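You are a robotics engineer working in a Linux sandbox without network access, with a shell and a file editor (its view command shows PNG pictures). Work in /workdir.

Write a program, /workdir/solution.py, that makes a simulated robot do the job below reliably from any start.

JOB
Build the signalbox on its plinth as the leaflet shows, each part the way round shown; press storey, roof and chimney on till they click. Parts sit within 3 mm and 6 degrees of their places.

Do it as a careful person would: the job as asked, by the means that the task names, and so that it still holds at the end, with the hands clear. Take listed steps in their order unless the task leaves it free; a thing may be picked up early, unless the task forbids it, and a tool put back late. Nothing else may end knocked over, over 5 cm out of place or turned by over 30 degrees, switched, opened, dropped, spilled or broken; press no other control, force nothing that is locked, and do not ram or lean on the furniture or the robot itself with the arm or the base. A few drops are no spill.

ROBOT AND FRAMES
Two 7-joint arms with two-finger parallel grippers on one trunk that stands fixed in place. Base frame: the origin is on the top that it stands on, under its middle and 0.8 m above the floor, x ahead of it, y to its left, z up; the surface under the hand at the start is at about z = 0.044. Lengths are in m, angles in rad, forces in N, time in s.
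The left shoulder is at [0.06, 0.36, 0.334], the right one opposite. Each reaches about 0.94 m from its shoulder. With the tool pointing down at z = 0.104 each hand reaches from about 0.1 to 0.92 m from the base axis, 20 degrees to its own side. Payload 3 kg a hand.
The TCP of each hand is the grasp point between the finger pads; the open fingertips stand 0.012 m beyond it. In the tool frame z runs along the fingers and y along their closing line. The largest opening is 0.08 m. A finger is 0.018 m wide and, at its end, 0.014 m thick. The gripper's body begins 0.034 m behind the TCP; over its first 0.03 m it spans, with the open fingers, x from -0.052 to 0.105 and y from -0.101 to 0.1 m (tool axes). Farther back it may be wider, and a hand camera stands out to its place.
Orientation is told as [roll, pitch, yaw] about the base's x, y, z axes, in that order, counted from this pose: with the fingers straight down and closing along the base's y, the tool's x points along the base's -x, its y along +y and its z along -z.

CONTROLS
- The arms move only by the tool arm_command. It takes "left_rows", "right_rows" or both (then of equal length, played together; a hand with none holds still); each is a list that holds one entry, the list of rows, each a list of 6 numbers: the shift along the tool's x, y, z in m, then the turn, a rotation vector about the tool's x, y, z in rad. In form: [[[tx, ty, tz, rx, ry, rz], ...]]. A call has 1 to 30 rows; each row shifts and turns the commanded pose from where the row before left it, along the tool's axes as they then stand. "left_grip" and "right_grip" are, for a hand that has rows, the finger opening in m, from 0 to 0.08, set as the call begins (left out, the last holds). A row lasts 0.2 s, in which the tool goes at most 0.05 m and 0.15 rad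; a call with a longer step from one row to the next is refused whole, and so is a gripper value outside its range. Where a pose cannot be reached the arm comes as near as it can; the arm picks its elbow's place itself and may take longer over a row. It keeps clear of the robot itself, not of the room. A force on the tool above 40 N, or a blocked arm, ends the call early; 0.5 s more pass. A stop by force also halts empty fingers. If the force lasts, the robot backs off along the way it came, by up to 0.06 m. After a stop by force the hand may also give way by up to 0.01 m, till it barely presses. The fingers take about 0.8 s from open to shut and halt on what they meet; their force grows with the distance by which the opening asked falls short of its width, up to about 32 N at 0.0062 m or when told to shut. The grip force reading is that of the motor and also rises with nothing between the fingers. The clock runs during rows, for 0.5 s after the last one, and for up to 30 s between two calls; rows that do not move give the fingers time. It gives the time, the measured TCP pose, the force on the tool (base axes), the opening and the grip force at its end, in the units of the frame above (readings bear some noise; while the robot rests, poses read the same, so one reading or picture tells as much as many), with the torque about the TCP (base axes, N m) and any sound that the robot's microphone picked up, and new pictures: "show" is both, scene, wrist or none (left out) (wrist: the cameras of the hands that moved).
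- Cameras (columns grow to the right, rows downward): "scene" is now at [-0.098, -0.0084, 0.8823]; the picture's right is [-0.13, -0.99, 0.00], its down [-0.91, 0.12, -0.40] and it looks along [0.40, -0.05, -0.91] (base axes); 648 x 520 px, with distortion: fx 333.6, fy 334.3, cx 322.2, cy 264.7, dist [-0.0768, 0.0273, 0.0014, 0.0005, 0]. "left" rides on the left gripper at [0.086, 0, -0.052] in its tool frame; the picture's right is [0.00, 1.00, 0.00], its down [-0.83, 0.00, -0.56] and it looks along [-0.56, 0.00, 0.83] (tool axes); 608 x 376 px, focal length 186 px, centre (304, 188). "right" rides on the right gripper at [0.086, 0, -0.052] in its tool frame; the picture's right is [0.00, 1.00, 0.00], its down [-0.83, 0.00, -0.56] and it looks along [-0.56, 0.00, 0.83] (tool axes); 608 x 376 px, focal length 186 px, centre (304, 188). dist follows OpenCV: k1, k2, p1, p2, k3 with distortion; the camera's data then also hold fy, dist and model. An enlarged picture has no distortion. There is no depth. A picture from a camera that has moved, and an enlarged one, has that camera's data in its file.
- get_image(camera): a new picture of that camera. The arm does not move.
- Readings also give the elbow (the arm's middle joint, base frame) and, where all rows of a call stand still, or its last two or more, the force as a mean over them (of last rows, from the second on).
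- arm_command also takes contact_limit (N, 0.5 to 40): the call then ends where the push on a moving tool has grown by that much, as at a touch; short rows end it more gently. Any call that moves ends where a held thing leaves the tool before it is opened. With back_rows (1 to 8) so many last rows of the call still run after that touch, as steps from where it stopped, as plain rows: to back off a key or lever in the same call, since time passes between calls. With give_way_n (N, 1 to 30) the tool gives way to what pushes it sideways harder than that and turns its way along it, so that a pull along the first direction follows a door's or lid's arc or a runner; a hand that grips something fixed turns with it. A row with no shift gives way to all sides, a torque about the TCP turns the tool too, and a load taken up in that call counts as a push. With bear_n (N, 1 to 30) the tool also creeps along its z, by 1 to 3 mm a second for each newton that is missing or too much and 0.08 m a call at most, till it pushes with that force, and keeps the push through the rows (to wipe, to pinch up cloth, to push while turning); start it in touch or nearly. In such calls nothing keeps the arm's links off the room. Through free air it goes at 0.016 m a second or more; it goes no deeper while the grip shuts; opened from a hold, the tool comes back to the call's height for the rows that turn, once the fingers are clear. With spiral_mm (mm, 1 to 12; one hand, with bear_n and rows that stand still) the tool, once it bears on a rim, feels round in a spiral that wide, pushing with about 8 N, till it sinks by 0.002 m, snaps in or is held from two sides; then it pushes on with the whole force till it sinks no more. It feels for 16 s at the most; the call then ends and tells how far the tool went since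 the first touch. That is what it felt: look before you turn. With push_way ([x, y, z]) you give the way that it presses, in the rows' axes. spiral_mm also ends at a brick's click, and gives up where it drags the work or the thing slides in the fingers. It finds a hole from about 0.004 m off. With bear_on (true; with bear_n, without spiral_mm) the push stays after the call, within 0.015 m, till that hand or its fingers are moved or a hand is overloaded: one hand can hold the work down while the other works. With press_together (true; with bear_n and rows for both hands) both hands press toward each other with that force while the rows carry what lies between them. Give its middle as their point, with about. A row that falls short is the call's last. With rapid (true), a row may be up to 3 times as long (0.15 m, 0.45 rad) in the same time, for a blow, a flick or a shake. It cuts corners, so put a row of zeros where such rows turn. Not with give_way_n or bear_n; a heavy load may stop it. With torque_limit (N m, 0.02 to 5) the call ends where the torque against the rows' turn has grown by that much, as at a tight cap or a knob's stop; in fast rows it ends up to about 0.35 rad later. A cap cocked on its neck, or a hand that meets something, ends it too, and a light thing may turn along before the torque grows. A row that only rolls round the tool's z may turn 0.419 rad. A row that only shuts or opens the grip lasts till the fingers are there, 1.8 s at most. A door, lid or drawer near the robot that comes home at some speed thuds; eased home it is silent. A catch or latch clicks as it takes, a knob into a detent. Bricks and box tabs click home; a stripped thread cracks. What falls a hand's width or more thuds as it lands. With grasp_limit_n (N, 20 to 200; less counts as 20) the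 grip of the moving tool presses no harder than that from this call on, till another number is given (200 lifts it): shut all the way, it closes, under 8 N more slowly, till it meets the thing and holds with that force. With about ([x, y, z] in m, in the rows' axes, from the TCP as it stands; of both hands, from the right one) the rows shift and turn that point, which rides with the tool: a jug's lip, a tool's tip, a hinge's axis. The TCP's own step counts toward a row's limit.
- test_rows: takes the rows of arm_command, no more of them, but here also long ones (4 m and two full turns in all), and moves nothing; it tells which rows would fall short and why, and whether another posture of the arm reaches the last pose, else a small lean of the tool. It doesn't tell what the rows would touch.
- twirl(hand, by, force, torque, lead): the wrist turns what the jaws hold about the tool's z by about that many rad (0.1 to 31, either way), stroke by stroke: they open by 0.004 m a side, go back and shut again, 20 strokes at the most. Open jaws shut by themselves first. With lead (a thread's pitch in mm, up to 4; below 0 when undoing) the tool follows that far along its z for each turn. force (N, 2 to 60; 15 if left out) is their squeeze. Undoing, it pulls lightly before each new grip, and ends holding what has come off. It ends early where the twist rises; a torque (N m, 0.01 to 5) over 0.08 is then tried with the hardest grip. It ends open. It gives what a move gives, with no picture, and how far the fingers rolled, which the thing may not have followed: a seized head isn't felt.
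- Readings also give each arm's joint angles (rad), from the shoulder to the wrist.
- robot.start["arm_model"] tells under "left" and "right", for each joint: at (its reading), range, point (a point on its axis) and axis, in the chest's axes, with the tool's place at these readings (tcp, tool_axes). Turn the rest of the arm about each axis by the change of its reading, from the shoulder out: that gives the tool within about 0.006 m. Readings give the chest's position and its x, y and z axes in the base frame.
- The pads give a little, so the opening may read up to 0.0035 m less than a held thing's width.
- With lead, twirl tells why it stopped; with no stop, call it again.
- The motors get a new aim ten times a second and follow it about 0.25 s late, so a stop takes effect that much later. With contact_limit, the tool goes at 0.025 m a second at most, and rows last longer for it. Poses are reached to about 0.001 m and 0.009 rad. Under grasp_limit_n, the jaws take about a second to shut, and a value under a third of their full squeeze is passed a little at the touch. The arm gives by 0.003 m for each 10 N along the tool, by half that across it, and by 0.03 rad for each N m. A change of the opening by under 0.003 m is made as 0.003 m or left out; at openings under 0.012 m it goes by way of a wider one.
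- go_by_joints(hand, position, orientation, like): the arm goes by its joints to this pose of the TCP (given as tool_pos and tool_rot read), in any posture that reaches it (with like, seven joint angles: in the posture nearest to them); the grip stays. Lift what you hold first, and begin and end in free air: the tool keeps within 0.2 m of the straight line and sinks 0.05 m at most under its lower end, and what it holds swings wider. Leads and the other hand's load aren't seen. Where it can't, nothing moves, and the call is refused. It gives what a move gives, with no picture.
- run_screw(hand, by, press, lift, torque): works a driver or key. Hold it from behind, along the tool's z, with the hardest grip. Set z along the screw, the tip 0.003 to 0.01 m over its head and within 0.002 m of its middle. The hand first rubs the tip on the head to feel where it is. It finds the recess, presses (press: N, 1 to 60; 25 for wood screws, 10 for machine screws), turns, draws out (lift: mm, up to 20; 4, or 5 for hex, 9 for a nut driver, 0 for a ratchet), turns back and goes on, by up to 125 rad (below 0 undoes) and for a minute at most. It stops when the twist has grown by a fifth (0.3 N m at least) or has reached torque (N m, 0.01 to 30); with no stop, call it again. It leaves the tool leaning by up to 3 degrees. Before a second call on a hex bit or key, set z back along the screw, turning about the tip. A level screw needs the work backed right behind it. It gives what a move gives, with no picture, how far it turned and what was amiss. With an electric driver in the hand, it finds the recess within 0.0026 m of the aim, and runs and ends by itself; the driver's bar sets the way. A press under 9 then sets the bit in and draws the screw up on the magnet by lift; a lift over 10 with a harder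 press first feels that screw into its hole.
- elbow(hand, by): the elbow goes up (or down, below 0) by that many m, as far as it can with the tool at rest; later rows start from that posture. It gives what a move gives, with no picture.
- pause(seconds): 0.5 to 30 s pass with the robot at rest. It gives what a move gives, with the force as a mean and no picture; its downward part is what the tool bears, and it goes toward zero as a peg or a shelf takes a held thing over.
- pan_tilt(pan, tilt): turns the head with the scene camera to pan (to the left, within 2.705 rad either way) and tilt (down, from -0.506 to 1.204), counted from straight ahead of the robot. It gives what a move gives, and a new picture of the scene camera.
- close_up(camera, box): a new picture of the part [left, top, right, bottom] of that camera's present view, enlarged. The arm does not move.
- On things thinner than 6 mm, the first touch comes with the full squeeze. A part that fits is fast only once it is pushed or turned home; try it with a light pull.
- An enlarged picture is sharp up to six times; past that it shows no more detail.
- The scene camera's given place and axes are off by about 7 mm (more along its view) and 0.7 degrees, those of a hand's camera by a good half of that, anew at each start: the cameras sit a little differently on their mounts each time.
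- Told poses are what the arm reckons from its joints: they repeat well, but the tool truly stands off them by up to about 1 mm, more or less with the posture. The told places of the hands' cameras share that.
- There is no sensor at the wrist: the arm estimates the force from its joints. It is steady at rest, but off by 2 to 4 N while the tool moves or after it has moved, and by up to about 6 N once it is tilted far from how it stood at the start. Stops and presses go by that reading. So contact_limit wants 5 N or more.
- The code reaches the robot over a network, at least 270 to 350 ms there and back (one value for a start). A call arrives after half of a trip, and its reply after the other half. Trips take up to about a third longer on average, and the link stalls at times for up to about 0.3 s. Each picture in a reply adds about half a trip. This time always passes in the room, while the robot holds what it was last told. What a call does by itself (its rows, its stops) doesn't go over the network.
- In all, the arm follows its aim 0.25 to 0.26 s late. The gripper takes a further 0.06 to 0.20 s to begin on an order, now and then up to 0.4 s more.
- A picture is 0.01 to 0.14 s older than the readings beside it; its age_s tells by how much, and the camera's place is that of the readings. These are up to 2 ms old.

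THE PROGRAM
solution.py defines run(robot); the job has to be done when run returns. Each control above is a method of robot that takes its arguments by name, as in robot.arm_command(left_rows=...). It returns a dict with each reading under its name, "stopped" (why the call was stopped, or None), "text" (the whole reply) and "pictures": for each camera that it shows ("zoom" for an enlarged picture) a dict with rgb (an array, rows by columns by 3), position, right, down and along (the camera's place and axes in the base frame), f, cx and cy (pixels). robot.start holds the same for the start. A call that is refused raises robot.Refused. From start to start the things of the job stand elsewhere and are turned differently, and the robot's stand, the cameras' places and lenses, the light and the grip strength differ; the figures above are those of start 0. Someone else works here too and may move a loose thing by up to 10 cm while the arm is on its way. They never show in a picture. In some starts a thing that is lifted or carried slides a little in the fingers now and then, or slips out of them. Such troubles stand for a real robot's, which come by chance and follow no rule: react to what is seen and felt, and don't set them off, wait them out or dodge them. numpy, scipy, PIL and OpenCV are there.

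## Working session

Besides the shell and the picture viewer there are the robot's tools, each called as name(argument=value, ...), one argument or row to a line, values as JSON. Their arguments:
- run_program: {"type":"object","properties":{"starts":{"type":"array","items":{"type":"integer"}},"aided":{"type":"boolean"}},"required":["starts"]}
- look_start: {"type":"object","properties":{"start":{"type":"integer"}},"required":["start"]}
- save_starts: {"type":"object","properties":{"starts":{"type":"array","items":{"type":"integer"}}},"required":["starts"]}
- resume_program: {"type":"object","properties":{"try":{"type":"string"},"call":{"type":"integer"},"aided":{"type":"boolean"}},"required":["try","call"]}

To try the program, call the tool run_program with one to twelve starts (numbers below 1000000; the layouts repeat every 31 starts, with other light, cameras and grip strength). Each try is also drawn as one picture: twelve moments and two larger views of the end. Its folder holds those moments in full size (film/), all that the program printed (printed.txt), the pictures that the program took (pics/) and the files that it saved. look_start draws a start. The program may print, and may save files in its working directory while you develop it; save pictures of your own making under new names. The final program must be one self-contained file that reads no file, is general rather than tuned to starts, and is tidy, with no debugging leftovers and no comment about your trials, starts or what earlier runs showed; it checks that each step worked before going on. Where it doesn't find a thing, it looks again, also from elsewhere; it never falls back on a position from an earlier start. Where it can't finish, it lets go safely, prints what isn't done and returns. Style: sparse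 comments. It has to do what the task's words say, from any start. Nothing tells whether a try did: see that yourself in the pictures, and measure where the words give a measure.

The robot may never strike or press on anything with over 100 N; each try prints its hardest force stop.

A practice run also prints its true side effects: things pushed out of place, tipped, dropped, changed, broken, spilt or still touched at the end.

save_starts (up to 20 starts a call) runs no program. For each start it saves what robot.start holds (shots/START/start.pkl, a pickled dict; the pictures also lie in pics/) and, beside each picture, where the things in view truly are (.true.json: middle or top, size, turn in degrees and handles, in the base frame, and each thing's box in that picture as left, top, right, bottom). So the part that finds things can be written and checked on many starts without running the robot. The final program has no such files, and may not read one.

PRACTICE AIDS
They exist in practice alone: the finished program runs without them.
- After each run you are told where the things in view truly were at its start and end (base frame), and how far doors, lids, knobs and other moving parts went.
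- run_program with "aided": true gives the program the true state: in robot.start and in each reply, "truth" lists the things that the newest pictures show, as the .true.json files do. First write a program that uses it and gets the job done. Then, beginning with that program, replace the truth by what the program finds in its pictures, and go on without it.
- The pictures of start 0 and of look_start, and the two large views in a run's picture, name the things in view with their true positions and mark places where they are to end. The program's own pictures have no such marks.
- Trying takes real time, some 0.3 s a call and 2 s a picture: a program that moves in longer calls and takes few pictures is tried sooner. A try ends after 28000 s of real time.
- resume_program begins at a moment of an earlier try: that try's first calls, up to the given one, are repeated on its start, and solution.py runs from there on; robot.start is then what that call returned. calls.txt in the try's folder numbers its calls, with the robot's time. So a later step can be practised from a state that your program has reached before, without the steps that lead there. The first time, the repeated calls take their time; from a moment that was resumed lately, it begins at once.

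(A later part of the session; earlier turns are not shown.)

```bash
cd /workdir && sed -n '56,270p' src/e_parts.py; sed -n '/^def likeness/,/^def jostle/p;/^class Sighting/,/^def reconcile/p' src/c_vision.py
```

```text
def storey_pieces():
    def band(zs, colour):
        return rim((-56, 56), (-29, 29), zs, 3, colour)

    pieces = band((0, 21), CREAM) + band((21, 24), GREEN) + band((51, 56), GREEN)
    pieces += mirrored([block((51, 56), (26, 29), (24, 51), CREAM), block((53, 56), (24, 26), (24, 51), CREAM)])
    pieces += mirrored([block((x - 1, x + 1), (26, 29), (24, 51), CREAM) for x in (-36, -18, 0, 18, 36)], sx=(1,))
    pieces += mirrored([block((53, 56), (-1, 1), (24, 51), CREAM)], sy=(1,))
    return pieces + [block((55.5, 56.2), (2, 23), (0, 37.5), GREEN)]


def sign_picture():
    """The storey's sign, at three pixels to the millimetre."""
    ink = np.zeros((33, 138), np.float32)
    for word, left, width in (('EAST', 14, 51), ('YARD', 71, 53)):
        letters = cv2.putText(np.zeros((60, 200), np.uint8), word, (10, 45), cv2.FONT_HERSHEY_SIMPLEX, 1.5, 255, 5)
        x, y, w, h = cv2.boundingRect(letters)
        ink[10:23, left:left + width] = cv2.resize(letters[y:y + h, x:x + w], (width, 13), interpolation=cv2.INTER_AREA)
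    return -cv2.rectangle(ink, (5, 4), (132, 27), 255)


def facade(view, T, depth):
    """The middle of the storey's boarded band on the side that faces -y at T, seen squarely, if the view shows it."""
    x, z = np.meshgrid(np.arange(-25, 25, 1 / 3), np.arange(20, 5, -1 / 3))
    points = apply(T, np.stack([x, np.full_like(x, -depth), z], 2) * MM)
    facing = unit(points.mean((0, 1)) - view.camera[:3, 3]) @ T[:3, 1]
    if facing > 0.33 and view.shows(points[10:-5:5, 10:-10:5].reshape(-1, 3)).mean() > 0.95:
        pixels = view.project(points)[0].astype(np.float32)
        return np.log(cv2.remap(view.rgb, pixels, None, cv2.INTER_LINEAR) + np.float32(8))
    return None


def way_round(T, views):
    """The votes of the storey's sides and ends for the pose T, less those for T turned round."""
    def details(image):
        return blur(image, 1.6) - blur(image, 5)

    votes, sign = 0, details(sign_picture())
    for view in views:
        for vote, turn in ((1, 0), (-1, np.pi)):
            front, end = facade(view, T @ rot_z(turn), 29), facade(view, T @ rot_z(turn + np.pi / 2), 56)
            if front is not None:
                match = cv2.matchTemplate(details(front.mean(2)), sign, cv2.TM_CCOEFF_NORMED).max()
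                votes += vote * ramp(match, 0.48, 0.15)
            if end is not None:
                red, green, blue = np.median(end[:, 90:135], (0, 1)) - np.median(end[:, 27:72], (0, 1))
                votes += vote * ramp(green - red - (red + green + blue) / 12, 0.21, 0.15)
    return votes


def roof_pieces():
    def gable(half, lift, colour):
        profile = ((-35.6, 5), (35.6, 5), (35.6, 5.4 + lift), (-35.6, 5.4 + lift), (0, 22.4 + lift))
        return np.array([(x, y, z) for x in (-half, half) for y, z in profile]), colour

    return ([gable(62.9, 1, SLATE), gable(63, 0, PLAIN), block((-52, 52), (-25, 25), (0, 5), PLAIN)]
            + rim((-39, -21), (-9, 9), (18, 34), 4.3, STEEL))


def chimney_pieces():
    tip = np.array([(x * r, y * r, z) for x in (1, -1) for y in (1, -1) for r, z in ((2.9, 0), (4, 1.3), (4, 9))])
    return ([(tip, BRICK), block((-7, 7), (-7, 7), (9, 26.8), BRICK), block((-8, 8), (-8, 8), (26.8, 29.4), CREAM),
             rod(0, 0, (3.9, 3.1), (29.4, 38.7), BRICK), rod(0, 0, 3.7, (38.7, 39.7), BRICK)])


def stairs_pieces():
    pieces = [block((-11, 11), (-33, 33), (0, 6.5), GREEN)]
    for k in range(8):
        y, z = -27.7 + 5.19 * k, 13.6 + 7.2 * k
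        back = 33 if k == 7 else y + 5.19
        pieces += [block((-11, 11), (y, back), (6.5, z - 0.8), GREEN),
                   block((-11, 11), (y - 0.6, back), (z - 0.8, z), WOOD)]
    return pieces


STAIRS_SLIDE = 0.028
UPRIGHT = [np.eye(4)]
TOPPLED = [rot_x(np.pi / 2), rot_x(-np.pi / 2), rot_y(np.pi / 2), rot_y(-np.pi / 2), rot_x(np.pi)]
LEANING = [pose(turn=np.arccos(up[2]) * unit(np.cross(up, UP))) for up in sphere(60)]


class Part:
    """A part of the kit. Each face pair is: closing axis, its span, the spans of the other two axes, and a merit."""

    def __init__(self, name, pieces, colour, turns, body, faces=(), seat=(0, 0, 0), yaw=0, depth=0, base='plinth',
                 top=(0, 0, 0), topples=()):
        self.name, self.colour, self.turns, self.faces, self.base = name, colour, turns, faces, base
        self.shape = Shape(pieces, 1.5 if np.ptp(np.vstack([v for v, _ in pieces]), axis=0).max() < 70 else 2.5)
        self.body = np.array([solid(*spans) for spans in body])
        self.seat, self.depth = shift(*np.multiply(seat, MM)) @ rot_z(yaw * DEG), depth * MM
        self.top, self.topples = np.multiply(top, MM), list(topples)
        self.set_down, self.pose, self.last_seen = self.seat, None, None
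        self.misses, self.setbacks, self.stays, self.visited = [], [], [], []
        self.grasps, self.seat_value, self.best, self.stages, self.patience = None, None, 0, None, 0.6
        self.clicks, self.tries = name in ('storey', 'roof', 'chimney'), 0
        self.clicked = self.fitted = self.dropped = self.aside = False

    def at(self, T):
        twin = copy.copy(self)
        twin.pose = T
        return twin

    def forget(self):
        self.pose, self.last_seen = None, self.middle()

    def trust(self, kind, T):
        """Less for a kind of target that has failed with the present hold, and least for the very same."""
        return np.prod([0.3 if np.abs(T - failed).max() < 0.3 else 0.7
                        for failed_kind, failed in self.setbacks if failed_kind == kind])

    def boxes(self):
        return carried(self.pose, self.body)

    def copies(self, T):
        """The poses in which the part looks the same as at T."""
        return T @ np.array([rot_z(k * 2 * np.pi / self.turns) for k in range(self.turns)])

    def lookalikes(self, T):
        """The poses that half turns about its middle make of T."""
        half_turns = np.array([rot_x(np.pi), rot_y(np.pi), rot_z(np.pi)])
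        return T @ shift(*self.shape.centre) @ half_turns @ shift(*-self.shape.centre)

    def stances(self, rest, step):
        """Its poses over the origin when it rests so, at headings a step apart."""
        yaws = np.arange(0, 2 * np.pi / (self.turns if rest[2, 2] == 1 else 1), step)
        return [rot_z(yaw) @ resting(self.shape, rest) for yaw in yaws]

    def middle(self):
        return apply(self.pose, self.shape.centre)

    def mass_centre(self):
        return apply(self.pose, np.average(self.body[:, :3], 0, self.body[:, 12:].prod(1)))

    def bearing(self):
        """The heading of an axis that lies level."""
        x, y = self.pose[:2, np.abs(self.pose[2, :3]).argmin()]
        return np.arctan2(y, x)

    def outline(self, T=None):
        return apply(self.pose if T is None else T, self.shape.corners)


def plinth_part():
    body = [((46 * x, 58 * x), (20 * y, 32 * y), (0, 60)) for x in (1, -1) for y in (1, -1)]
    body += [((-73, 97), (-48, 48), (-10, 0)), ((59.6, 87.7), (-41, 31.2), (0, 4.5))]
    return Part('plinth', plinth_pieces(), CREAM, 1, body)


def wall_part(name, pieces, half, seat, yaw):
    spans = ((-half, half), (-2, 2), (0, 60))
    faces = [(1, spans, 1), (0, spans, 0.6), (2, spans, 0.3)]
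    return Part(name, pieces, BRICK, 2, [spans], faces, seat, yaw, depth=60, top=(0, 0, 60))


def floor_part():
    slab, slot = ((-58, 58), (-32, 32), (5, 9)), ((-25, 37), (-18, 0), (9, 18))
    body = [slab, slot, ((-45.6, 45.6), (-23, 23), (0, 5)), ((-46, -26), (1, 21), (9, 14))]
    faces = [(1, slot, 1), (1, slab, 1), (0, slot, 0.8)]
    return Part('floor', floor_pieces(), GREEN, 1, body, faces, (0, 0, 55), depth=5, top=(6, -9, 18))


def heater_part():
    body = [((-6.4, 6.4), (-6.4, 6.4), (0, 22)), ((-2, 2), (-2, 2), (22, 43.5))]
    faces = [(1, ((-1, 1), (-6.4, 6.4), (0, 22)), 1), (2, ((-2, 2), (-2, 2), (0, 43.5)), 0.7)]
    return Part('heater', heater_pieces(), BLACK, 16, body, faces, (-36, 11, 64.6), depth=5, base='floor',
                top=(0, 0, 43.5))


def lever_part():
    frame = ((-28, 28), (-6, 6), (0, 18))
    body = [frame, ((-24, 24), (-1.3, 1.3), (18, 38.3))]
    faces = [(1, frame, 1), (0, frame, 0.5), (0, ((-28, 28), (-6, 6), (11, 18)), 0.7)]
    return Part('lever frame', lever_pieces(), BLACK, 2, body, faces, (6, -9, 64.8), depth=9, base='floor',
                top=(0, 0, 38.3), topples=TOPPLED[:1])


def storey_part():
    whole = ((-56, 56), (-29, 29), (0, 56))
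    faces = [(1, whole, 1)] + [(2, ((-56, 56), ys, (0, 56)), 0.7) for ys in ((26, 29), (-29, -26))]
    return Part('storey', storey_pieces(), GREEN, 1, [whole], faces, (0, 0, 64), depth=4, base='floor', top=(0, 0, 56))


def roof_part():
    eaves, socket = ((-63, 63), (-35.6, 35.6), (5, 7)), ((-39, -21), (-9, 9), (20, 34))
    body = [eaves, socket, ((-63, 63), (-35.6, 35.6), (5, 10.4)), ((-52, 52), (-25, 25), (0, 5))]
    body += [((-63, 63), (-y, y), (5, z)) for y, z in ((27, 14.7), (18, 19.1), (9, 23.4))]
    faces = [(1, socket, 1), (1, eaves, 0.7), (0, socket, 0.7)]
    return Part('roof', roof_pieces(), SLATE, 1, body, faces, (0, 0, 115.7), depth=4.5, base='storey', top=(0, 0, 23.4))


def chimney_part():
    stack, flue = ((-7.5, 7.5), (-7.5, 7.5), (9, 29.4)), ((-3.5, 3.5), (-3.5, 3.5), (0, 39.7))
    return Part('chimney', chimney_pieces(), BRICK, 4, [stack, flue], [(1, stack, 1), (2, flue, 0.7)], (-30, 0, 140.6),
                depth=9, base='roof', top=(0, 0, 39.7), topples=TOPPLED[:1])


def stairs_part():
    """The stairs are set down with their front end on the rim of their pocket, and then pushed back into it."""
    steps = (-33, 6.5), (-28.3, 20.8), (-17.9, 35.2), (-7.5, 49.6), (2.8, 64)
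    faces = [(0, ((-11, 11), (-33, 33), (0, 64)), 1), (2, ((-11, 11), (8.6, 33), (0, 64)), 0.8)]
    faces += [(1, ((-11, 11), (-28.3 + 5.19 * k, 33), (6.4 + 7.2 * k, 13.6 + 7.2 * k)), 0.7) for k in (0, 4, 6)]
    stairs = Part('stairs', stairs_pieces(), GREEN, 1, [((-11, 11), (y, 33), (0, z)) for y, z in steps], faces,
                  (73.65, -4.9, 0), depth=4.5, top=(0, 20, 64), topples=TOPPLED[2:4])
    tilt = np.arctan(0.0045 / (0.0664 - STAIRS_SLIDE))
    stairs.set_down = stairs.seat @ shift(y=0.033 - STAIRS_SLIDE) @ rot_x(-tilt) @ shift(y=-0.033)
    return stairs


def kit_parts():
    """The parts in the order of the leaflet."""
    return [wall_part('long blind wall', wall_pieces(48.5), 48.5, (0, 26, 0), 0),
            wall_part('short blind wall', wall_pieces(22.5), 22.5, (52, 0, 0), 90),
            wall_part('window wall', window_pieces(), 48.5, (0, -26, 0), 0),
            wall_part('door wall', door_pieces(), 22.5, (-52, 0, 0), 90),
            floor_part(), heater_part(), lever_part(), storey_part(), roof_part(), chimney_part(), stairs_part()]
def likeness(shape, poses, views, tolerance, count):
    """How well each pose of the shape agrees with the pictures' edges and colours, from about 0 to 1."""
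    edges, spots = shape.points[:min(count, 400)], shape.spots[:count // 2]
    n = len(edges)
    samples = np.c_[np.vstack([edges, spots]), np.ones(n + len(spots))].T.astype(np.float32)
    runs = shape.runs[:n].T.astype(np.float32)
    total, seen = np.zeros((2, len(poses), 2))
    centres = poses[:, :3, :3] @ shape.centre + poses[:, :3, 3]
    for view in views:
        uv, depth = view.project(centres)
        slack = (shape.radius * view.f / np.maximum(depth, 0.05))[:, None]
        near = np.flatnonzero((depth > 0.03) & (uv > -slack / 2).all(1) & (uv < view.size + slack / 2).all(1))
        if not len(near):
            continue
        level = int(np.clip(np.round(np.log2(tolerance * view.f / np.median(depth[near]) / 2.2)), 0, 3))
        maps, scale = view.evidence(level), 0.5 ** level
        for batch in np.array_split(near, 1 + len(near) * count // 60000):
            M = (inv(view.camera) @ poses[batch])[:, :3].astype(np.float32)
            outlook = ((-(M[:, None, :, 3] @ M[:, :, :3])[:, 0] - shape.centre) @ OUTLOOKS.T).argmax(1)
            x, y, z = (M.transpose(1, 0, 2).reshape(-1, 4) @ samples).reshape(3, len(batch), -1)
            dx, dy, dz = (M[:, :, :3].transpose(1, 0, 2).reshape(-1, 3) @ runs).reshape(3, len(batch), -1)
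            x, y = x / z, y / z
            u, v = (np.clip(w * np.float32(view.f) + np.float32(m + 0.5), 0, s - 1)
                    for w, m, s in zip((x, y), view.middle, view.size))
            shown = np.hstack([shape.edge_shows[outlook, :n], shape.spot_shows[outlook, :len(spots)]])
            shown &= (u > 0) & (v > 0) & (u < view.size[0] - 1) & (v < view.size[1] - 1)
            shown &= z < view.screen[v.astype(np.int32) >> 2, u.astype(np.int32) >> 2]
            kind = np.empty(u.shape, np.int32)
            direction = np.arctan2(dy - y[:, :n] * dz, dx - x[:, :n] * dz)
            kind[:, :n] = (direction * np.float32(8 / np.pi) + 8.5).astype(np.int32) & 7
            kind[:, n:] = 8 + shape.spot_colours[:len(spots)]
            value = maps[kind, (v * scale).astype(np.int32), (u * scale).astype(np.int32)] * shown
            total[batch] += np.c_[value[:, :n].sum(1), value[:, n:].sum(1)]
            seen[batch] += np.c_[shown[:, :n].sum(1), shown[:, n:].sum(1)]
    return total / 127 / (seen + (0.4 * n, 0.4 * len(spots) + 0.1)) @ (1.0, 0.4)


def jostle(shape, poses, spread, copies, random):
class Sighting:
    """A part's pose as each of several pictures shows it alone."""

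    def __init__(self, part, T, views, tolerances, random):
        self.pose, self.home, self.hold, self.rows = T, T, within(100, 100), []
        wobble = inv(within(0.4, 0.08))
        if part.turns > 4:
            wobble[3:, 3:] += np.outer(T[:3, 2], T[:3, 2])
        shares, scores = [], []
        for view in views:
            rough = climb(part.shape, np.array([T] * 3), [view], tolerances, random, 200, 30)[0][0]
            found = fit(part.shape, rough, [view])
            seen = min(part.copies(found.pose), key=lambda twin: gap(twin, T)[1])
            firmness = inv(inv(found.firmness) + wobble) * found.share ** 2
            self.rows.append((view.arm, view.told, inv(view.camera) @ seen, firmness))
            shares.append(found.share)
            scores.append(likeness(part.shape, seen[None], [view], 0.8 * MM, 400)[0])
        self.shares, self.scores = np.array(shares), np.array(scores)
        self.trust = np.ones(len(views))

    def merit(self):
        return (self.scores + 0.5 * self.shares).mean()


def reconcile(sightings, arms):
```

```bash
cd /workdir && python3 pv.py 040_start358 7,8,9,10,36,37,56,57; sed -n '/def evidence/,/^def likeness/p' src/c_vision.py
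```

```text
    def evidence(self, level):
        """Eight maps of edges by direction, then one map for each colour, all from -127 to 127."""
        if level not in self.levels:
            maps = self._edge_maps(level) + self._colour_maps(level)
            self.levels[level] = (127 * np.array(maps)).astype(np.int8)
        return self.levels[level]

    def _gradients(self, level):
        gx, gy = (cv2.Sobel(self.tone(level), cv2.CV_32F, k, 1 - k) / 8 for k in (1, 0))
        return (gx * gx).mean(2), (gx * gy).mean(2), (gy * gy).mean(2)

    def _edge_maps(self, level):
        xx, xy, yy = self._gradients(level)
        across, strength = 0.5 * np.arctan2(2 * xy, xx - yy), np.sqrt(np.hypot(2 * xy, xx - yy))
        dx, dy = ((1e4 * strength * f(across)).astype(np.int16) for f in (np.cos, np.sin))
        weight = (cv2.Canny(dx, dy, 30, 30, L2gradient=True) > 0) * np.clip((strength - 0.003) / 0.012, 0, 1)
        maps = []
        for k in range(8):
            aligned = np.maximum(-np.cos(2 * across - k * np.pi / 4) - 0.55, 0) / 0.45
            near = np.minimum(3.8 * blur((weight * aligned).astype(np.float32), 1.5), 1)
            maps.append(near - blur(near, 6))
        return maps

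    def _colour_maps(self, level):
        r, g, b = np.log(blur(self.shrunk(level), 0.7) / self.arm.white + 8).transpose(2, 0, 1)
        red, warm, light = r - g, g - b, (r + g + b) / 3
        off_wood = np.abs(red - 0.45 * warm)
        grain = blur(np.abs(light - blur(light, 2.5)), 2)
        dark = 0.5 * (blur(light, 12) + np.log(np.median(self.rgb) + 8)) - light
        return [ramp(0.25 * warm - red, 0.13, 0.09), ramp(red - 0.45 * warm, 0.13, 0.12),
                np.minimum(ramp(dark, 0.4, 0.3), ramp(-off_wood, -0.22, 0.1)),
                np.minimum(ramp(-np.hypot(red, warm + 0.05), -0.17, 0.07), ramp(grain, 0.017, 0.012)),
                0.5 * np.minimum(ramp(-np.abs(warm - 0.24), -0.19, 0.06), ramp(-off_wood, -0.13, 0.07)),
                0.5 * np.minimum(ramp(warm, 0.22, 0.12), ramp(-off_wood, -0.18, 0.08)),
                cv2.resize(self.busy(), light.shape[::-1], interpolation=cv2.INTER_AREA)]

    def busy(self):
        """Where edges of more than one direction lie close together, from -1 to 1."""
        if 'busy' not in self.levels:
            xx, xy, yy = (blur(product, 4) for product in self._gradients(0))
            weaker = np.sqrt(np.maximum(xx + yy - np.hypot(2 * xy, xx - yy), 1e-9) / 2)
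            self.levels['busy'] = ramp(weaker - np.percentile(weaker, 30), 0.005, 0.004)
        return self.levels['busy']


def white_of(views):
    """The colour of the commonest near-grey surface."""
    pixels = np.vstack([view.shrunk(2).reshape(-1, 3) for view in views])
    pixels = np.log(pixels[(pixels.min(1) > 50) & (pixels.max(1) < 245)])
    tint = pixels - pixels.mean(1, keepdims=True)
    tint = tint[np.abs(tint).max(1) < 0.2]
    coolness = tint[:, 2] - tint[:, 0]
    return np.exp(np.median(tint[coolness > np.percentile(coolness, 60)], axis=0)).astype(np.float32)


# ---------------------------------------------------------------- matching shapes to pictures

def likeness(shape, poses, views, tolerance, count):
```

View /workdir/v/a.png

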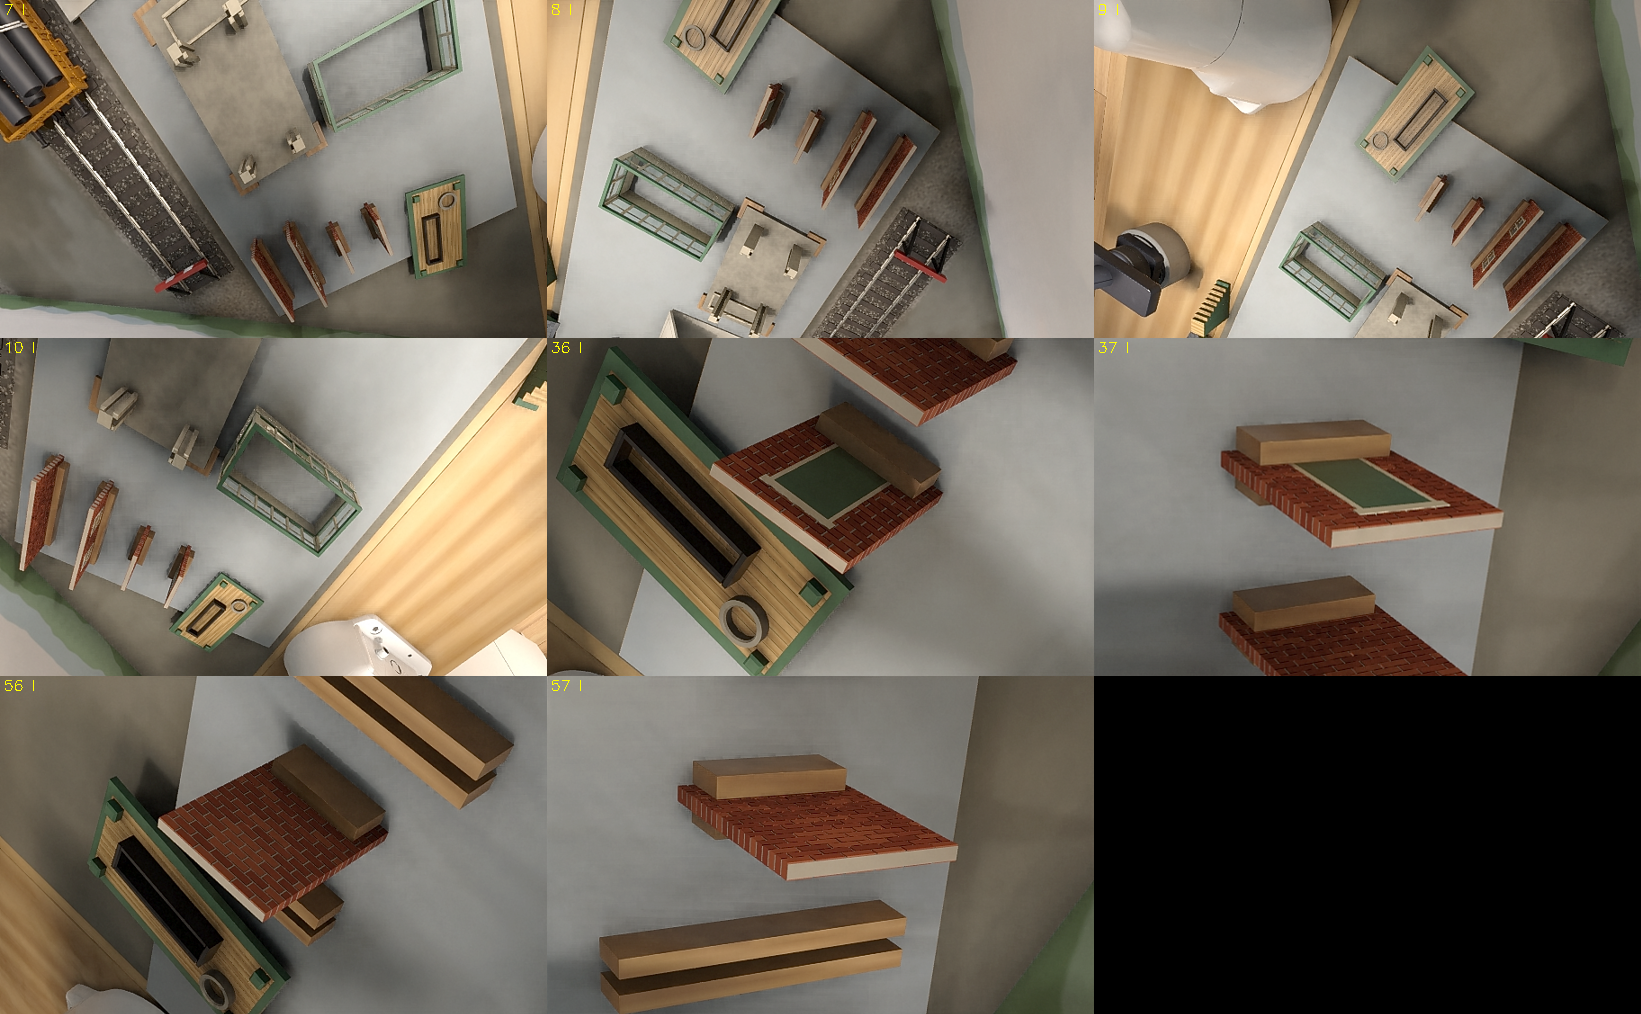

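```bash
cd /workdir && ls && wc -l src/* && cat src/f_bench.py
```

```text
bad50.pkl
bad500.pkl
bad501.pkl
body.py
body_drop.py
body_main.py
build_dev.sh
build_final.py
cal.pkl
cal19.py
calib_dev.py
dbg.py
dev.py
devhead.py
devtail.py
e1.py
ed.py
faces.pkl
final.py
final_v1.py
fix19.pkl
gbj.npy
gbj.pkl
gbj2.pkl
gbjF.npy
lg.py
lib0.py
m19.py
m_plinth.py
mkres.py
mkresume.py
mont.py
nn.sh
nw17_0.pkl
nw17_1.pkl
o0.txt
o1.txt
o2.txt
o_new.txt
o_old.txt
off.py
ped.pkl
pics
probeD.pkl
pv.py
qs.pkl
rawq.py
runs
short.pkl
shots
solution.py
src
src_v1
src_v2
src_v3
src_v4
src_v5
src_v6
src_v7
src_v8
src_v9
start0
summ.py
t.py
t10.py
t11.py
t12.py
t13.py
t14.py
t15.py
t16.py
t17.py
t18.py
t19.py
t2.py
t20.py
t21.py
t22.py
t23.py
t24.py
t25.py
t26.py
t27.py
t28.py
t29.py
t3.py
t30.py
t31.py
t32.py
t33.py
t34.py
t35.py
t36.py
t37.py
t38.py
t39.py
t4.py
t40.py
t41.py
t42.py
t43.py
t44.py
t45.py
t4a.txt
t4b.txt
t5.py
t50.py
t51.py
t52.py
t53.py
t54.py
t6.py
t7.py
t8.py
t9.py
tidy1.py
tidy2.py
tp.pkl
v
v1.py
v2.py
v3.py
v4.py
v5.py
v6.py
v7.py
v8.py
v9.py
   202 src/a_geom.py
   200 src/b_arm.py
   359 src/c_vision.py
   355 src/d_motion.py
   270 src/e_parts.py
   341 src/f_bench.py
   133 src/g_grasp.py
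   282 src/h_plan.py
   438 src/i_build.py
  2580 total


# ---------------------------------------------------------------- the bench, and looking at it

BOARD_TOP, PLINTH_TOP = 0.014, 0.024
UNEXPLORED = np.array([solid((-100, 1200), (-900, 900), (-100, 120)), solid((360, 1200), (-900, 900), (0, 290)),
                       solid((550, 700), (-900, 900), (0, 1200), rot_z(53.3 * DEG)), *ROBOT_BOXES])
# Table top and board, and the room to keep out of, as they lie around the plinth.
GROUND = np.array([solid((-900, 900), (-700, 900), (-100, -24)), solid((-251, 549), (-222, 98), (-100, -10))])
FURNISHING = np.array([
    solid((122, 550), (0, 30), (0, 306), shift(0, -0.090, -0.005) @ rot_x(-30 * DEG)),
    solid((122, 550), (-60, 110), (-10, 40)), solid((122, 550), (-25, 110), (40, 100)),
    solid((122, 550), (10, 110), (100, 255)), solid((45, 900), (112, 215), (-24, 80)),
    solid((60, 900), (215, 600), (-24, 150)), solid((380, 650), (130, 330), (-24, 300)),
    solid((-165, 100), (112, 215), (-24, -18)), solid((-162, -102), (131, 195), (-24, 20)),
    solid((-900, 900), (280, 400), (-24, 1200), rot_z(53.3 * DEG)), solid((440, 460), (-182, -162), (-10, 0)),
    *[solid((-162, 100), ys, (-24, -10)) for ys in ((134, 139), (185, 190))],
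    *[solid(xs, ys, (-10, -4)) for xs in ((-79, -53), (77, 103)) for ys in ((-54, -28), (28, 54))]])
PATCHES = [('left', 0.42, 0.25), ('left', 0.23, 0.25), ('left', 0.24, -0.02),
           ('right', 0.24, -0.1), ('right', 0.22, -0.33)]
FAR_PATCHES = [('left', 0.55, 0.12), ('left', 0.28, 0.45), ('left', 0.08, 0.12),
               ('right', 0.08, -0.15), ('right', 0.25, -0.52)]
PLAINEST_LAST = ['window wall', 'door wall', 'long blind wall', 'short blind wall', 'roof', 'storey', 'floor',
                 'stairs', 'chimney', 'heater', 'lever frame']


def lattice(xs, ys, step):
    x, y = np.meshgrid(np.arange(*xs, step), np.arange(*ys, step))
    return np.c_[x.ravel(), y.ravel(), np.zeros(x.size)]


def disc(middle, radius, step):
    points = lattice((-radius, radius), (-radius, radius), step)
    return points[np.linalg.norm(points, axis=1) < radius] + (middle[0], middle[1], 0)


WORKSPACE = lattice((0.08, 0.53), (-0.52, 0.46), 0.007)
TABLE = lattice((0, 0.75), (-0.6, 0.6), 0.007)


def in_sight(eyes, points, boxes):
    """For each eye, which of the points no box hides."""
    c, R, h = split(boxes)
    start = np.einsum('ebi,bij->ebj', eyes[:, None] - c, R)[:, None].astype(np.float32)
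    rate = np.einsum('pbi,bij->pbj', points[:, None] - c, R).astype(np.float32) - start + np.float32(1e-9)
    middle, spread = -start / rate, h.astype(np.float32) / np.abs(rate)
    enter, leave = (middle - spread).max(-1), (middle + spread).min(-1)
    return ~((enter < leave) & (leave > 0) & (enter < 0.99)).any(2)


def insight(part, eyes, boxes, count=80):
    """How firmly a picture from each eye would fix the part's pose."""
    shape, T = part.shape, part.pose
    points, runs = apply(T, shape.points[:count]), shape.runs[:count] @ T[:3, :3].T
    outlook = ((apply(inv(T), eyes) - shape.centre) @ OUTLOOKS.T).argmax(1)
    rays = points - eyes[:, None]
    pull = np.cross(rays, runs) / (rays ** 2).sum(2, keepdims=True)
    pull *= (shape.edge_shows[outlook, :count] & in_sight(eyes, points, boxes))[..., None]
    J = np.concatenate([pull, np.cross(points - part.middle(), pull) / shape.radius], 2)
    return J.transpose(0, 2, 1) @ J


def outline_of(target):
    return target.outline() if isinstance(target, Part) else target


def sight_worth(target, eyes, boxes, earlier):
    """What a picture of a part, or of some points, from each eye would add to those from the earlier eyes."""
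    if isinstance(target, Part):
        firmness = insight(target, np.vstack([eyes] + earlier), boxes)
        return np.linalg.det(4 * np.eye(6) + firmness[len(eyes):].sum(0) + firmness[:len(eyes)]) ** 0.5
    ways = unit(np.vstack([eyes] + earlier) - target.mean(0))
    aside = np.linalg.norm(np.cross(ways[:len(eyes), None], ways[len(eyes):]), axis=2).min(1, initial=1)
    return in_sight(eyes, target[::1 + len(target) // 40], boxes).mean(1) ** 2 * (0.15 + aside)


class Bench(Rig):
    def __init__(self, robot):
        super().__init__(robot)
        self.plinth, self.parts = plinth_part(), kit_parts()
        self.named = {part.name: part for part in self.parts + [self.plinth]}
        self.racks, self.sightings, self.plinth_views, self.posts = NOTHING, [], [], []

    def ground(self):
        return carried(self.plinth.pose, GROUND)

    def things(self, *left_out):
        """Boxes for all that stands on the ground."""
        if self.plinth.pose is None:
            return ROBOT_BOXES
        names = [part.name for part in left_out if part]
        known = [part.boxes() for name, part in self.named.items() if part.pose is not None and name not in names]
        return np.vstack([carried(self.plinth.pose, FURNISHING), ROBOT_BOXES, self.racks] + known)

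    def scene(self, *left_out):
        return UNEXPLORED if self.plinth.pose is None else np.vstack([self.ground(), self.things(*left_out)])

    def go(self, arm, q):
        arm.travel(q, self.scene(arm.holds))

    def park(self, arm):
        if np.abs(arm.q - PARKED).max() > 0.3:
            try:
                self.go(arm, PARKED)
            except NoWay:
                if gap(arm.tool, arm.kin.forward(PARKED)[0])[0] > 0.15:
                    self.go(arm.other, PARKED)
                    self.go(arm, PARKED)

    def snap(self, arm, points, margin=0.01):
        """An enlarged picture of the points from where the arm stands."""
        local = apply(inv(arm.eye()), points)
        depth = np.maximum(local[:, 2:], 0.03)
        uv, border = local[:, :2] / depth * FOCAL + FRAME / 2, margin / depth * FOCAL
        low, high = np.clip((uv - border).min(0), 0, FRAME), np.clip((uv + border).max(0), 0, FRAME)
        half = FRAME / 2 * np.clip(((high - low) / FRAME).max(), 1 / 6, 1)
        middle = np.clip((low + high) / 2, half, FRAME - half)
        box = np.round(np.r_[middle - half, middle + half]).astype(int).tolist()
        picture = self.call('close_up', camera=arm.name, box=box)['pictures']['zoom']
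        return View(picture, arm, np.vstack([arm.bulk(), arm.other.bulk(), ROBOT_BOXES]))

    def move_to_see(self, arm, target, distances, slants, blockers, earlier):
        """Bring the camera to where it adds most to the earlier sights of the target; tells whether it could."""
        points, scene = outline_of(target), self.scene(arm.holds)
        aims = [rot_z(azimuth) @ rot_y(np.pi - slant * DEG) @ shift(z=-distance)
                for distance in np.atleast_1d(distances) for slant in slants for azimuth in np.arange(12) * np.pi / 6]
        aims = shift(*(points.min(0) + points.max(0)) / 2) @ np.array(aims)
        blockers = np.vstack([blockers, arm.other.bulk()])
        worth = sight_worth(target, aims[:, :3, 3], blockers, [eye[:3, 3] for eye in earlier])
        holds = np.array([rot_z(roll * DEG) @ rot_x(-0.25) @ inv(CAMERA) for roll in (90, 30, 150, -90)])
        goals, worth = (aims[:, None] @ holds).reshape(-1, 4, 4), np.repeat(worth, len(holds))
        free = separation(carried(goals, arm.outline()), arm.surroundings(scene)) > 0.025
        free &= worth > 0.15 * (worth * free).max()
        q, ease = arm.reach(goals[free], scene)
        merit = np.clip(ease - 0.03, 0, 0.6) * worth[free] * arm.nearness(q) ** 0.5
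        for eye in earlier:
            merit *= 1 + 0.15 * np.linalg.norm(goals[free, :3, 1] - eye[:3, 0], axis=1)
        for k in np.argsort(-merit)[:min(4, np.count_nonzero(merit))]:
            with contextlib.suppress(NoWay):
                self.go(arm, q[k])
                return True
        return False

    def look(self, arm, target, distances, slants, count, blockers, earlier=(), margin=0.01):
        views = []
        for _ in range(count):
            eyes = [view.camera for view in [*earlier, *views]]
            if not self.move_to_see(arm, target, distances, slants, blockers, eyes):
                break
            views.append(self.snap(arm, outline_of(target), margin))
        return views

    def look_at(self, target, *how, **more):
        """The same, with the nearer arm if it can."""
        for arm in self.arms if outline_of(target)[:, 1].mean() > -0.04 else self.arms[::-1]:
            if arm.holds is None:
                self.park(arm.other)
                views = self.look(arm, target, *how, **more)
                if views:
                    return views
        return []

    def places(self, points, scene):
        """Poses at the points on which a loose part can rest: level, or sloping over the board's edge."""
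        table, board = self.ground()
        low, high = table[2] + table[14], board[2] + board[14]
        points = np.c_[points[:, :2], np.full(len(points), high)]
        edge = board[None] + np.r_[np.zeros(14), 1]
        out = point_distance(points, edge)[:, 0]
        level = standing_at(points - np.outer(out > 0, UP) * (high - low))
        near = np.abs(out - 0.01) < 0.035
        fall = np.hstack([point_distance(points[near] + MM * axis, edge) - out[near, None] for axis in np.eye(3)[:2]])
        sloping = standing_at(points[near] - np.outer(np.clip(0.25 * out[near], -0.004, 0.012), UP))
        sloping[:, :3, :3] = Rotation.from_rotvec(0.25 * np.cross(UP, unit(np.c_[fall, 0 * out[near]]))).as_matrix()
        places = np.vstack([level, sloping])
        return places[point_distance(places[:, :3, 3] + (0, 0, 0.016), scene).min(1) > 0]

    def find_plinth(self):
        self.park(self.right)
        area, views = lattice((0.25, 0.56), (-0.1, 0.26), 0.007) + (0, 0, BOARD_TOP), []
        for _ in range(3):
            views += self.look(self.left, area, 0.45, (15, 30), 3, self.things(), views)
            self.left.white = white_of(views)
            for guess in sweep(self.plinth, UPRIGHT, standing_at(area), views, NOTHING, self.random, 3)[0]:
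                closer = self.look(self.left, self.plinth.outline(guess), 0.36, (20, 35, 50), 4, self.things())
                if self.calibrate(closer, guess):
                    return
        raise Trouble('the plinth is not to be seen')

    def calibrate(self, views, T):
        """Learn from pictures of the plinth where it stands and how the cameras sit."""
        for tolerances in ([0.008] * 5 + [0.004] * 5 + [0.002] * 5, [0.003] * 3 + [0.0015] * 4):
            seen = Sighting(self.plinth, T, views, tolerances, self.random)
            seen.home = shift(*T[:2, 3], PLINTH_TOP) @ rot_z(heading(T))
            seen.hold = within((1e3, 1e3, 0.3), (0.03, 0.03, 100))
            reconcile([seen], self.arms)
            T = seen.pose
        self.note('calibrate', T, seen.shares, seen.trust)
        if len(views) < 3 or np.median(seen.shares * (seen.trust > 0.2)) < 0.65:
            return False
        self.plinth.pose, self.plinth_views, self.sightings = shift(*T[:3, 3]) @ rot_z(heading(T)), views, [seen]
        return True

    def scan(self, patches):
        views = []
        for name, *middle in patches:
            arm, points = getattr(self, name), self.places(disc(middle, 0.19, 0.03), self.scene(*self.parts))[:, :3, 3]
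            self.park(arm.other)
            if len(points):
                views += self.look(arm, points + (0, 0, 0.02), 0.42, (5, 20, 32), 2, self.things(*self.parts))
        return views

    def guesses(self, part, rests, points, views, count=6):
        scene, things = self.scene(part), self.things(part)
        places = np.vstack([self.places(points, scene), self.perches(points, part)])
        return sweep(part, rests, places, [view.behind(things) for view in views], scene, self.random, count)

    def perches(self, points, part):
        """Poses at the points on top of the plinth and, for a part that was dropped, of the other parts."""
        below = [other.boxes() for other in self.named.values()
                 if other.pose is not None and other is not part and (part.dropped or other is self.plinth)]
        eye = np.array([0.3, 0, 20])
        depths = box_depths(eye, points - eye, np.vstack(below))
        return standing_at(eye + (points - eye)[depths < 1] * depths[depths < 1, None])

    def survey(self):
        self.find_plinth()
        views = self.scan(PATCHES)
        self.right.white = white_of([view for view in views if view.arm is self.right] or views)
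        closer = self.look(self.right, self.plinth.outline(), 0.27, (20, 35, 50), 4, self.things(self.plinth))
        self.calibrate(self.plinth_views + [view.behind(self.things(self.plinth)) for view in closer], self.plinth.pose)
        for part in map(self.named.get, PLAINEST_LAST):
            part.pose = self.guesses(part, UPRIGHT + part.topples, WORKSPACE, views)[0][0]
            self.note('survey', part)
        walls = [(part.pose, part.body[0, 12] / MM) for part in self.parts if 'wall' in part.name]
        self.racks = np.array([solid((-half, half), (side * 2.5, side * 8), (0, 15), T)
                               for T, half in walls for side in (1, -1)])

    def examine(self, part, guess):
        """Look closely where the part may lie, and tell whether it is there."""
        part.pose, things, views = guess, self.things(part), []
        for count in (2, 1):
            views += self.look_at(part, 0.25, (20, 35, 50), count, things, views, margin=0.025)
            if not views:
                break
            shown = [view.behind(things) for view in views]
            found = np.vstack([self.guesses(part, rests, disc(part.middle(), 0.022, 0.005), views, 4)[0]
                               for rests in [UPRIGHT + TOPPLED] + [LEANING] * part.dropped])
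            poses = np.vstack([[guess], part.lookalikes(guess), found])
            poses, scores = climb(part.shape, poses, shown, [0.003] * 3 + [0.0015] * 3, self.random, 300)
            seen = max((Sighting(part, T, shown, [0.002] * 3 + [0.001] * 3, self.random)
                        for T in poses[distinct(part.shape, poses, scores, 4, 0.002)]), key=Sighting.merit)
            self.note('examine', part.name, seen.merit(), seen.shares, seen.scores)
            if seen.merit() > (0.5 if np.median(seen.shares) > 0.8 else 0.6) and len(views) > 1:
                self.settle(part, seen)
                self.sightings.append(seen)
                reconcile(self.sightings, self.arms)
                part.pose = seen.pose
                if part.name == 'storey':
                    self.orient(part, shown)
                self.note('found', part, seen.trust)
                return True
            if seen.merit() < 0.48:
                break
        part.pose = None
        return False

    def settle(self, part, seen):
        """Where the part is seen to lie about level on the table or the board, take it to lie just so."""
        reconcile(self.sightings + [seen], self.arms)
        up = seen.pose[2, :3]
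        lean = np.cross(seen.pose[:3, np.abs(up).argmax()] * np.sign(up[np.abs(up).argmax()]), UP)
        level = nudge(seen.pose, np.r_[0, 0, 0, lean])
        for floor in self.ground():
            sink = part.outline(level)[:, 2].min() - floor[2] - floor[14]
            if np.linalg.norm(lean) < 2 * DEG and abs(sink) < 0.003:
                seen.home, seen.hold = raised(level, -sink), within((1e3, 1e3, 0.7), (0.3, 0.3, 100))

    def locate(self, part):
        """Find the part: where it was seen last, else around there, else anywhere in reach."""
        if part.pose is not None:
            guess = part.pose
            part.forget()
            if self.examine(part, guess):
                return
        around = disc(part.last_seen, 0.18, 0.007)
        for attempt in range(4):
            if attempt % 2:
                points, views = TABLE, self.scan(PATCHES + FAR_PATCHES)
            else:
                targets = np.vstack([self.places(around, self.scene(*self.parts))[:, :3, 3], part.last_seen])
                points = around
                views = self.look_at(targets, 0.38 - 0.03 * attempt, (5, 20, 32), 3 + attempt, self.things(*self.parts))
            poses, scores = self.guesses(part, UPRIGHT + TOPPLED, points, views)
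            if part.dropped or attempt > 1:
                leaning, their_scores = self.guesses(part, LEANING, points, views)
                poses = np.vstack([poses, leaning])[np.argsort(-np.r_[scores, their_scores - 0.02])]
                scores = np.sort(np.r_[scores, their_scores - 0.02])[::-1]
            middles = poses[:, :3, :3] @ part.shape.centre + poses[:, :3, 3]
            fresh = [k for k in range(len(poses)) if (np.linalg.norm(middles[:k] - middles[k], axis=1) > 0.02).all()]
            self.note('search', part.name, middles[fresh], scores[fresh], poses[0])
            if any(self.examine(part, poses[k]) for k in fresh[:1 + (attempt + 1) // 2]):
                return
        raise Trouble('the %s is not to be found' % part.name)

    def neighbours(self, part):
        """The loose parts around this one, the nearest first."""
        loose = [other for other in self.parts if other is not part and other.pose is not None and not other.fitted]
        apart = {other: np.linalg.norm(other.middle() - part.middle()) for other in loose}
        return sorted((other for other in loose if apart[other] < 0.24), key=apart.get)

    def nearest_arm(self, part):
        return min(self.arms, key=lambda arm: np.linalg.norm(arm.tool[:3, 3] - part.middle()))

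    def review(self, part):
        """Make sure that the loose parts around this one still lie where they were seen."""
        others = self.neighbours(part)
        view = others and self.snap(self.nearest_arm(part), np.vstack([other.outline() for other in others]))
        for other in others:
            shown = view.behind(self.things(other))
            if shown.shows(apply(other.pose, other.shape.spots)).mean() > 0.7:
                seen = Sighting(other, other.pose, [shown], [0.003] * 2 + [0.0015] * 3, self.random)
                self.note('review', other.name, seen.merit())
                if seen.merit() < 0.4:
                    with contextlib.suppress(Trouble):
                        self.locate(other)

    def orient(self, storey, views):
        """The storey's shape is the same when turned round: look till its sign or door tells which way it lies."""
        foot = np.array([(x, y, 12) for x in range(-58, 59, 29) for y in (-31, -12, 12, 31)
                         if abs(x) > 56 or abs(y) > 29]) * MM
        for _ in range(4):
            if abs(way_round(storey.pose, views)) < 1.5:
                more = self.look_at(apply(storey.pose, foot), 0.25, (45, 60), 1, self.things(), views, margin=0.02)
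                views = views + [view.behind(self.things(storey)) for view in more]
        self.note('way round', way_round(storey.pose, views), len(views))
        if way_round(storey.pose, views) < 0:
            storey.pose = storey.pose @ rot_z(np.pi)

    def note(self, *words):
        pass
```

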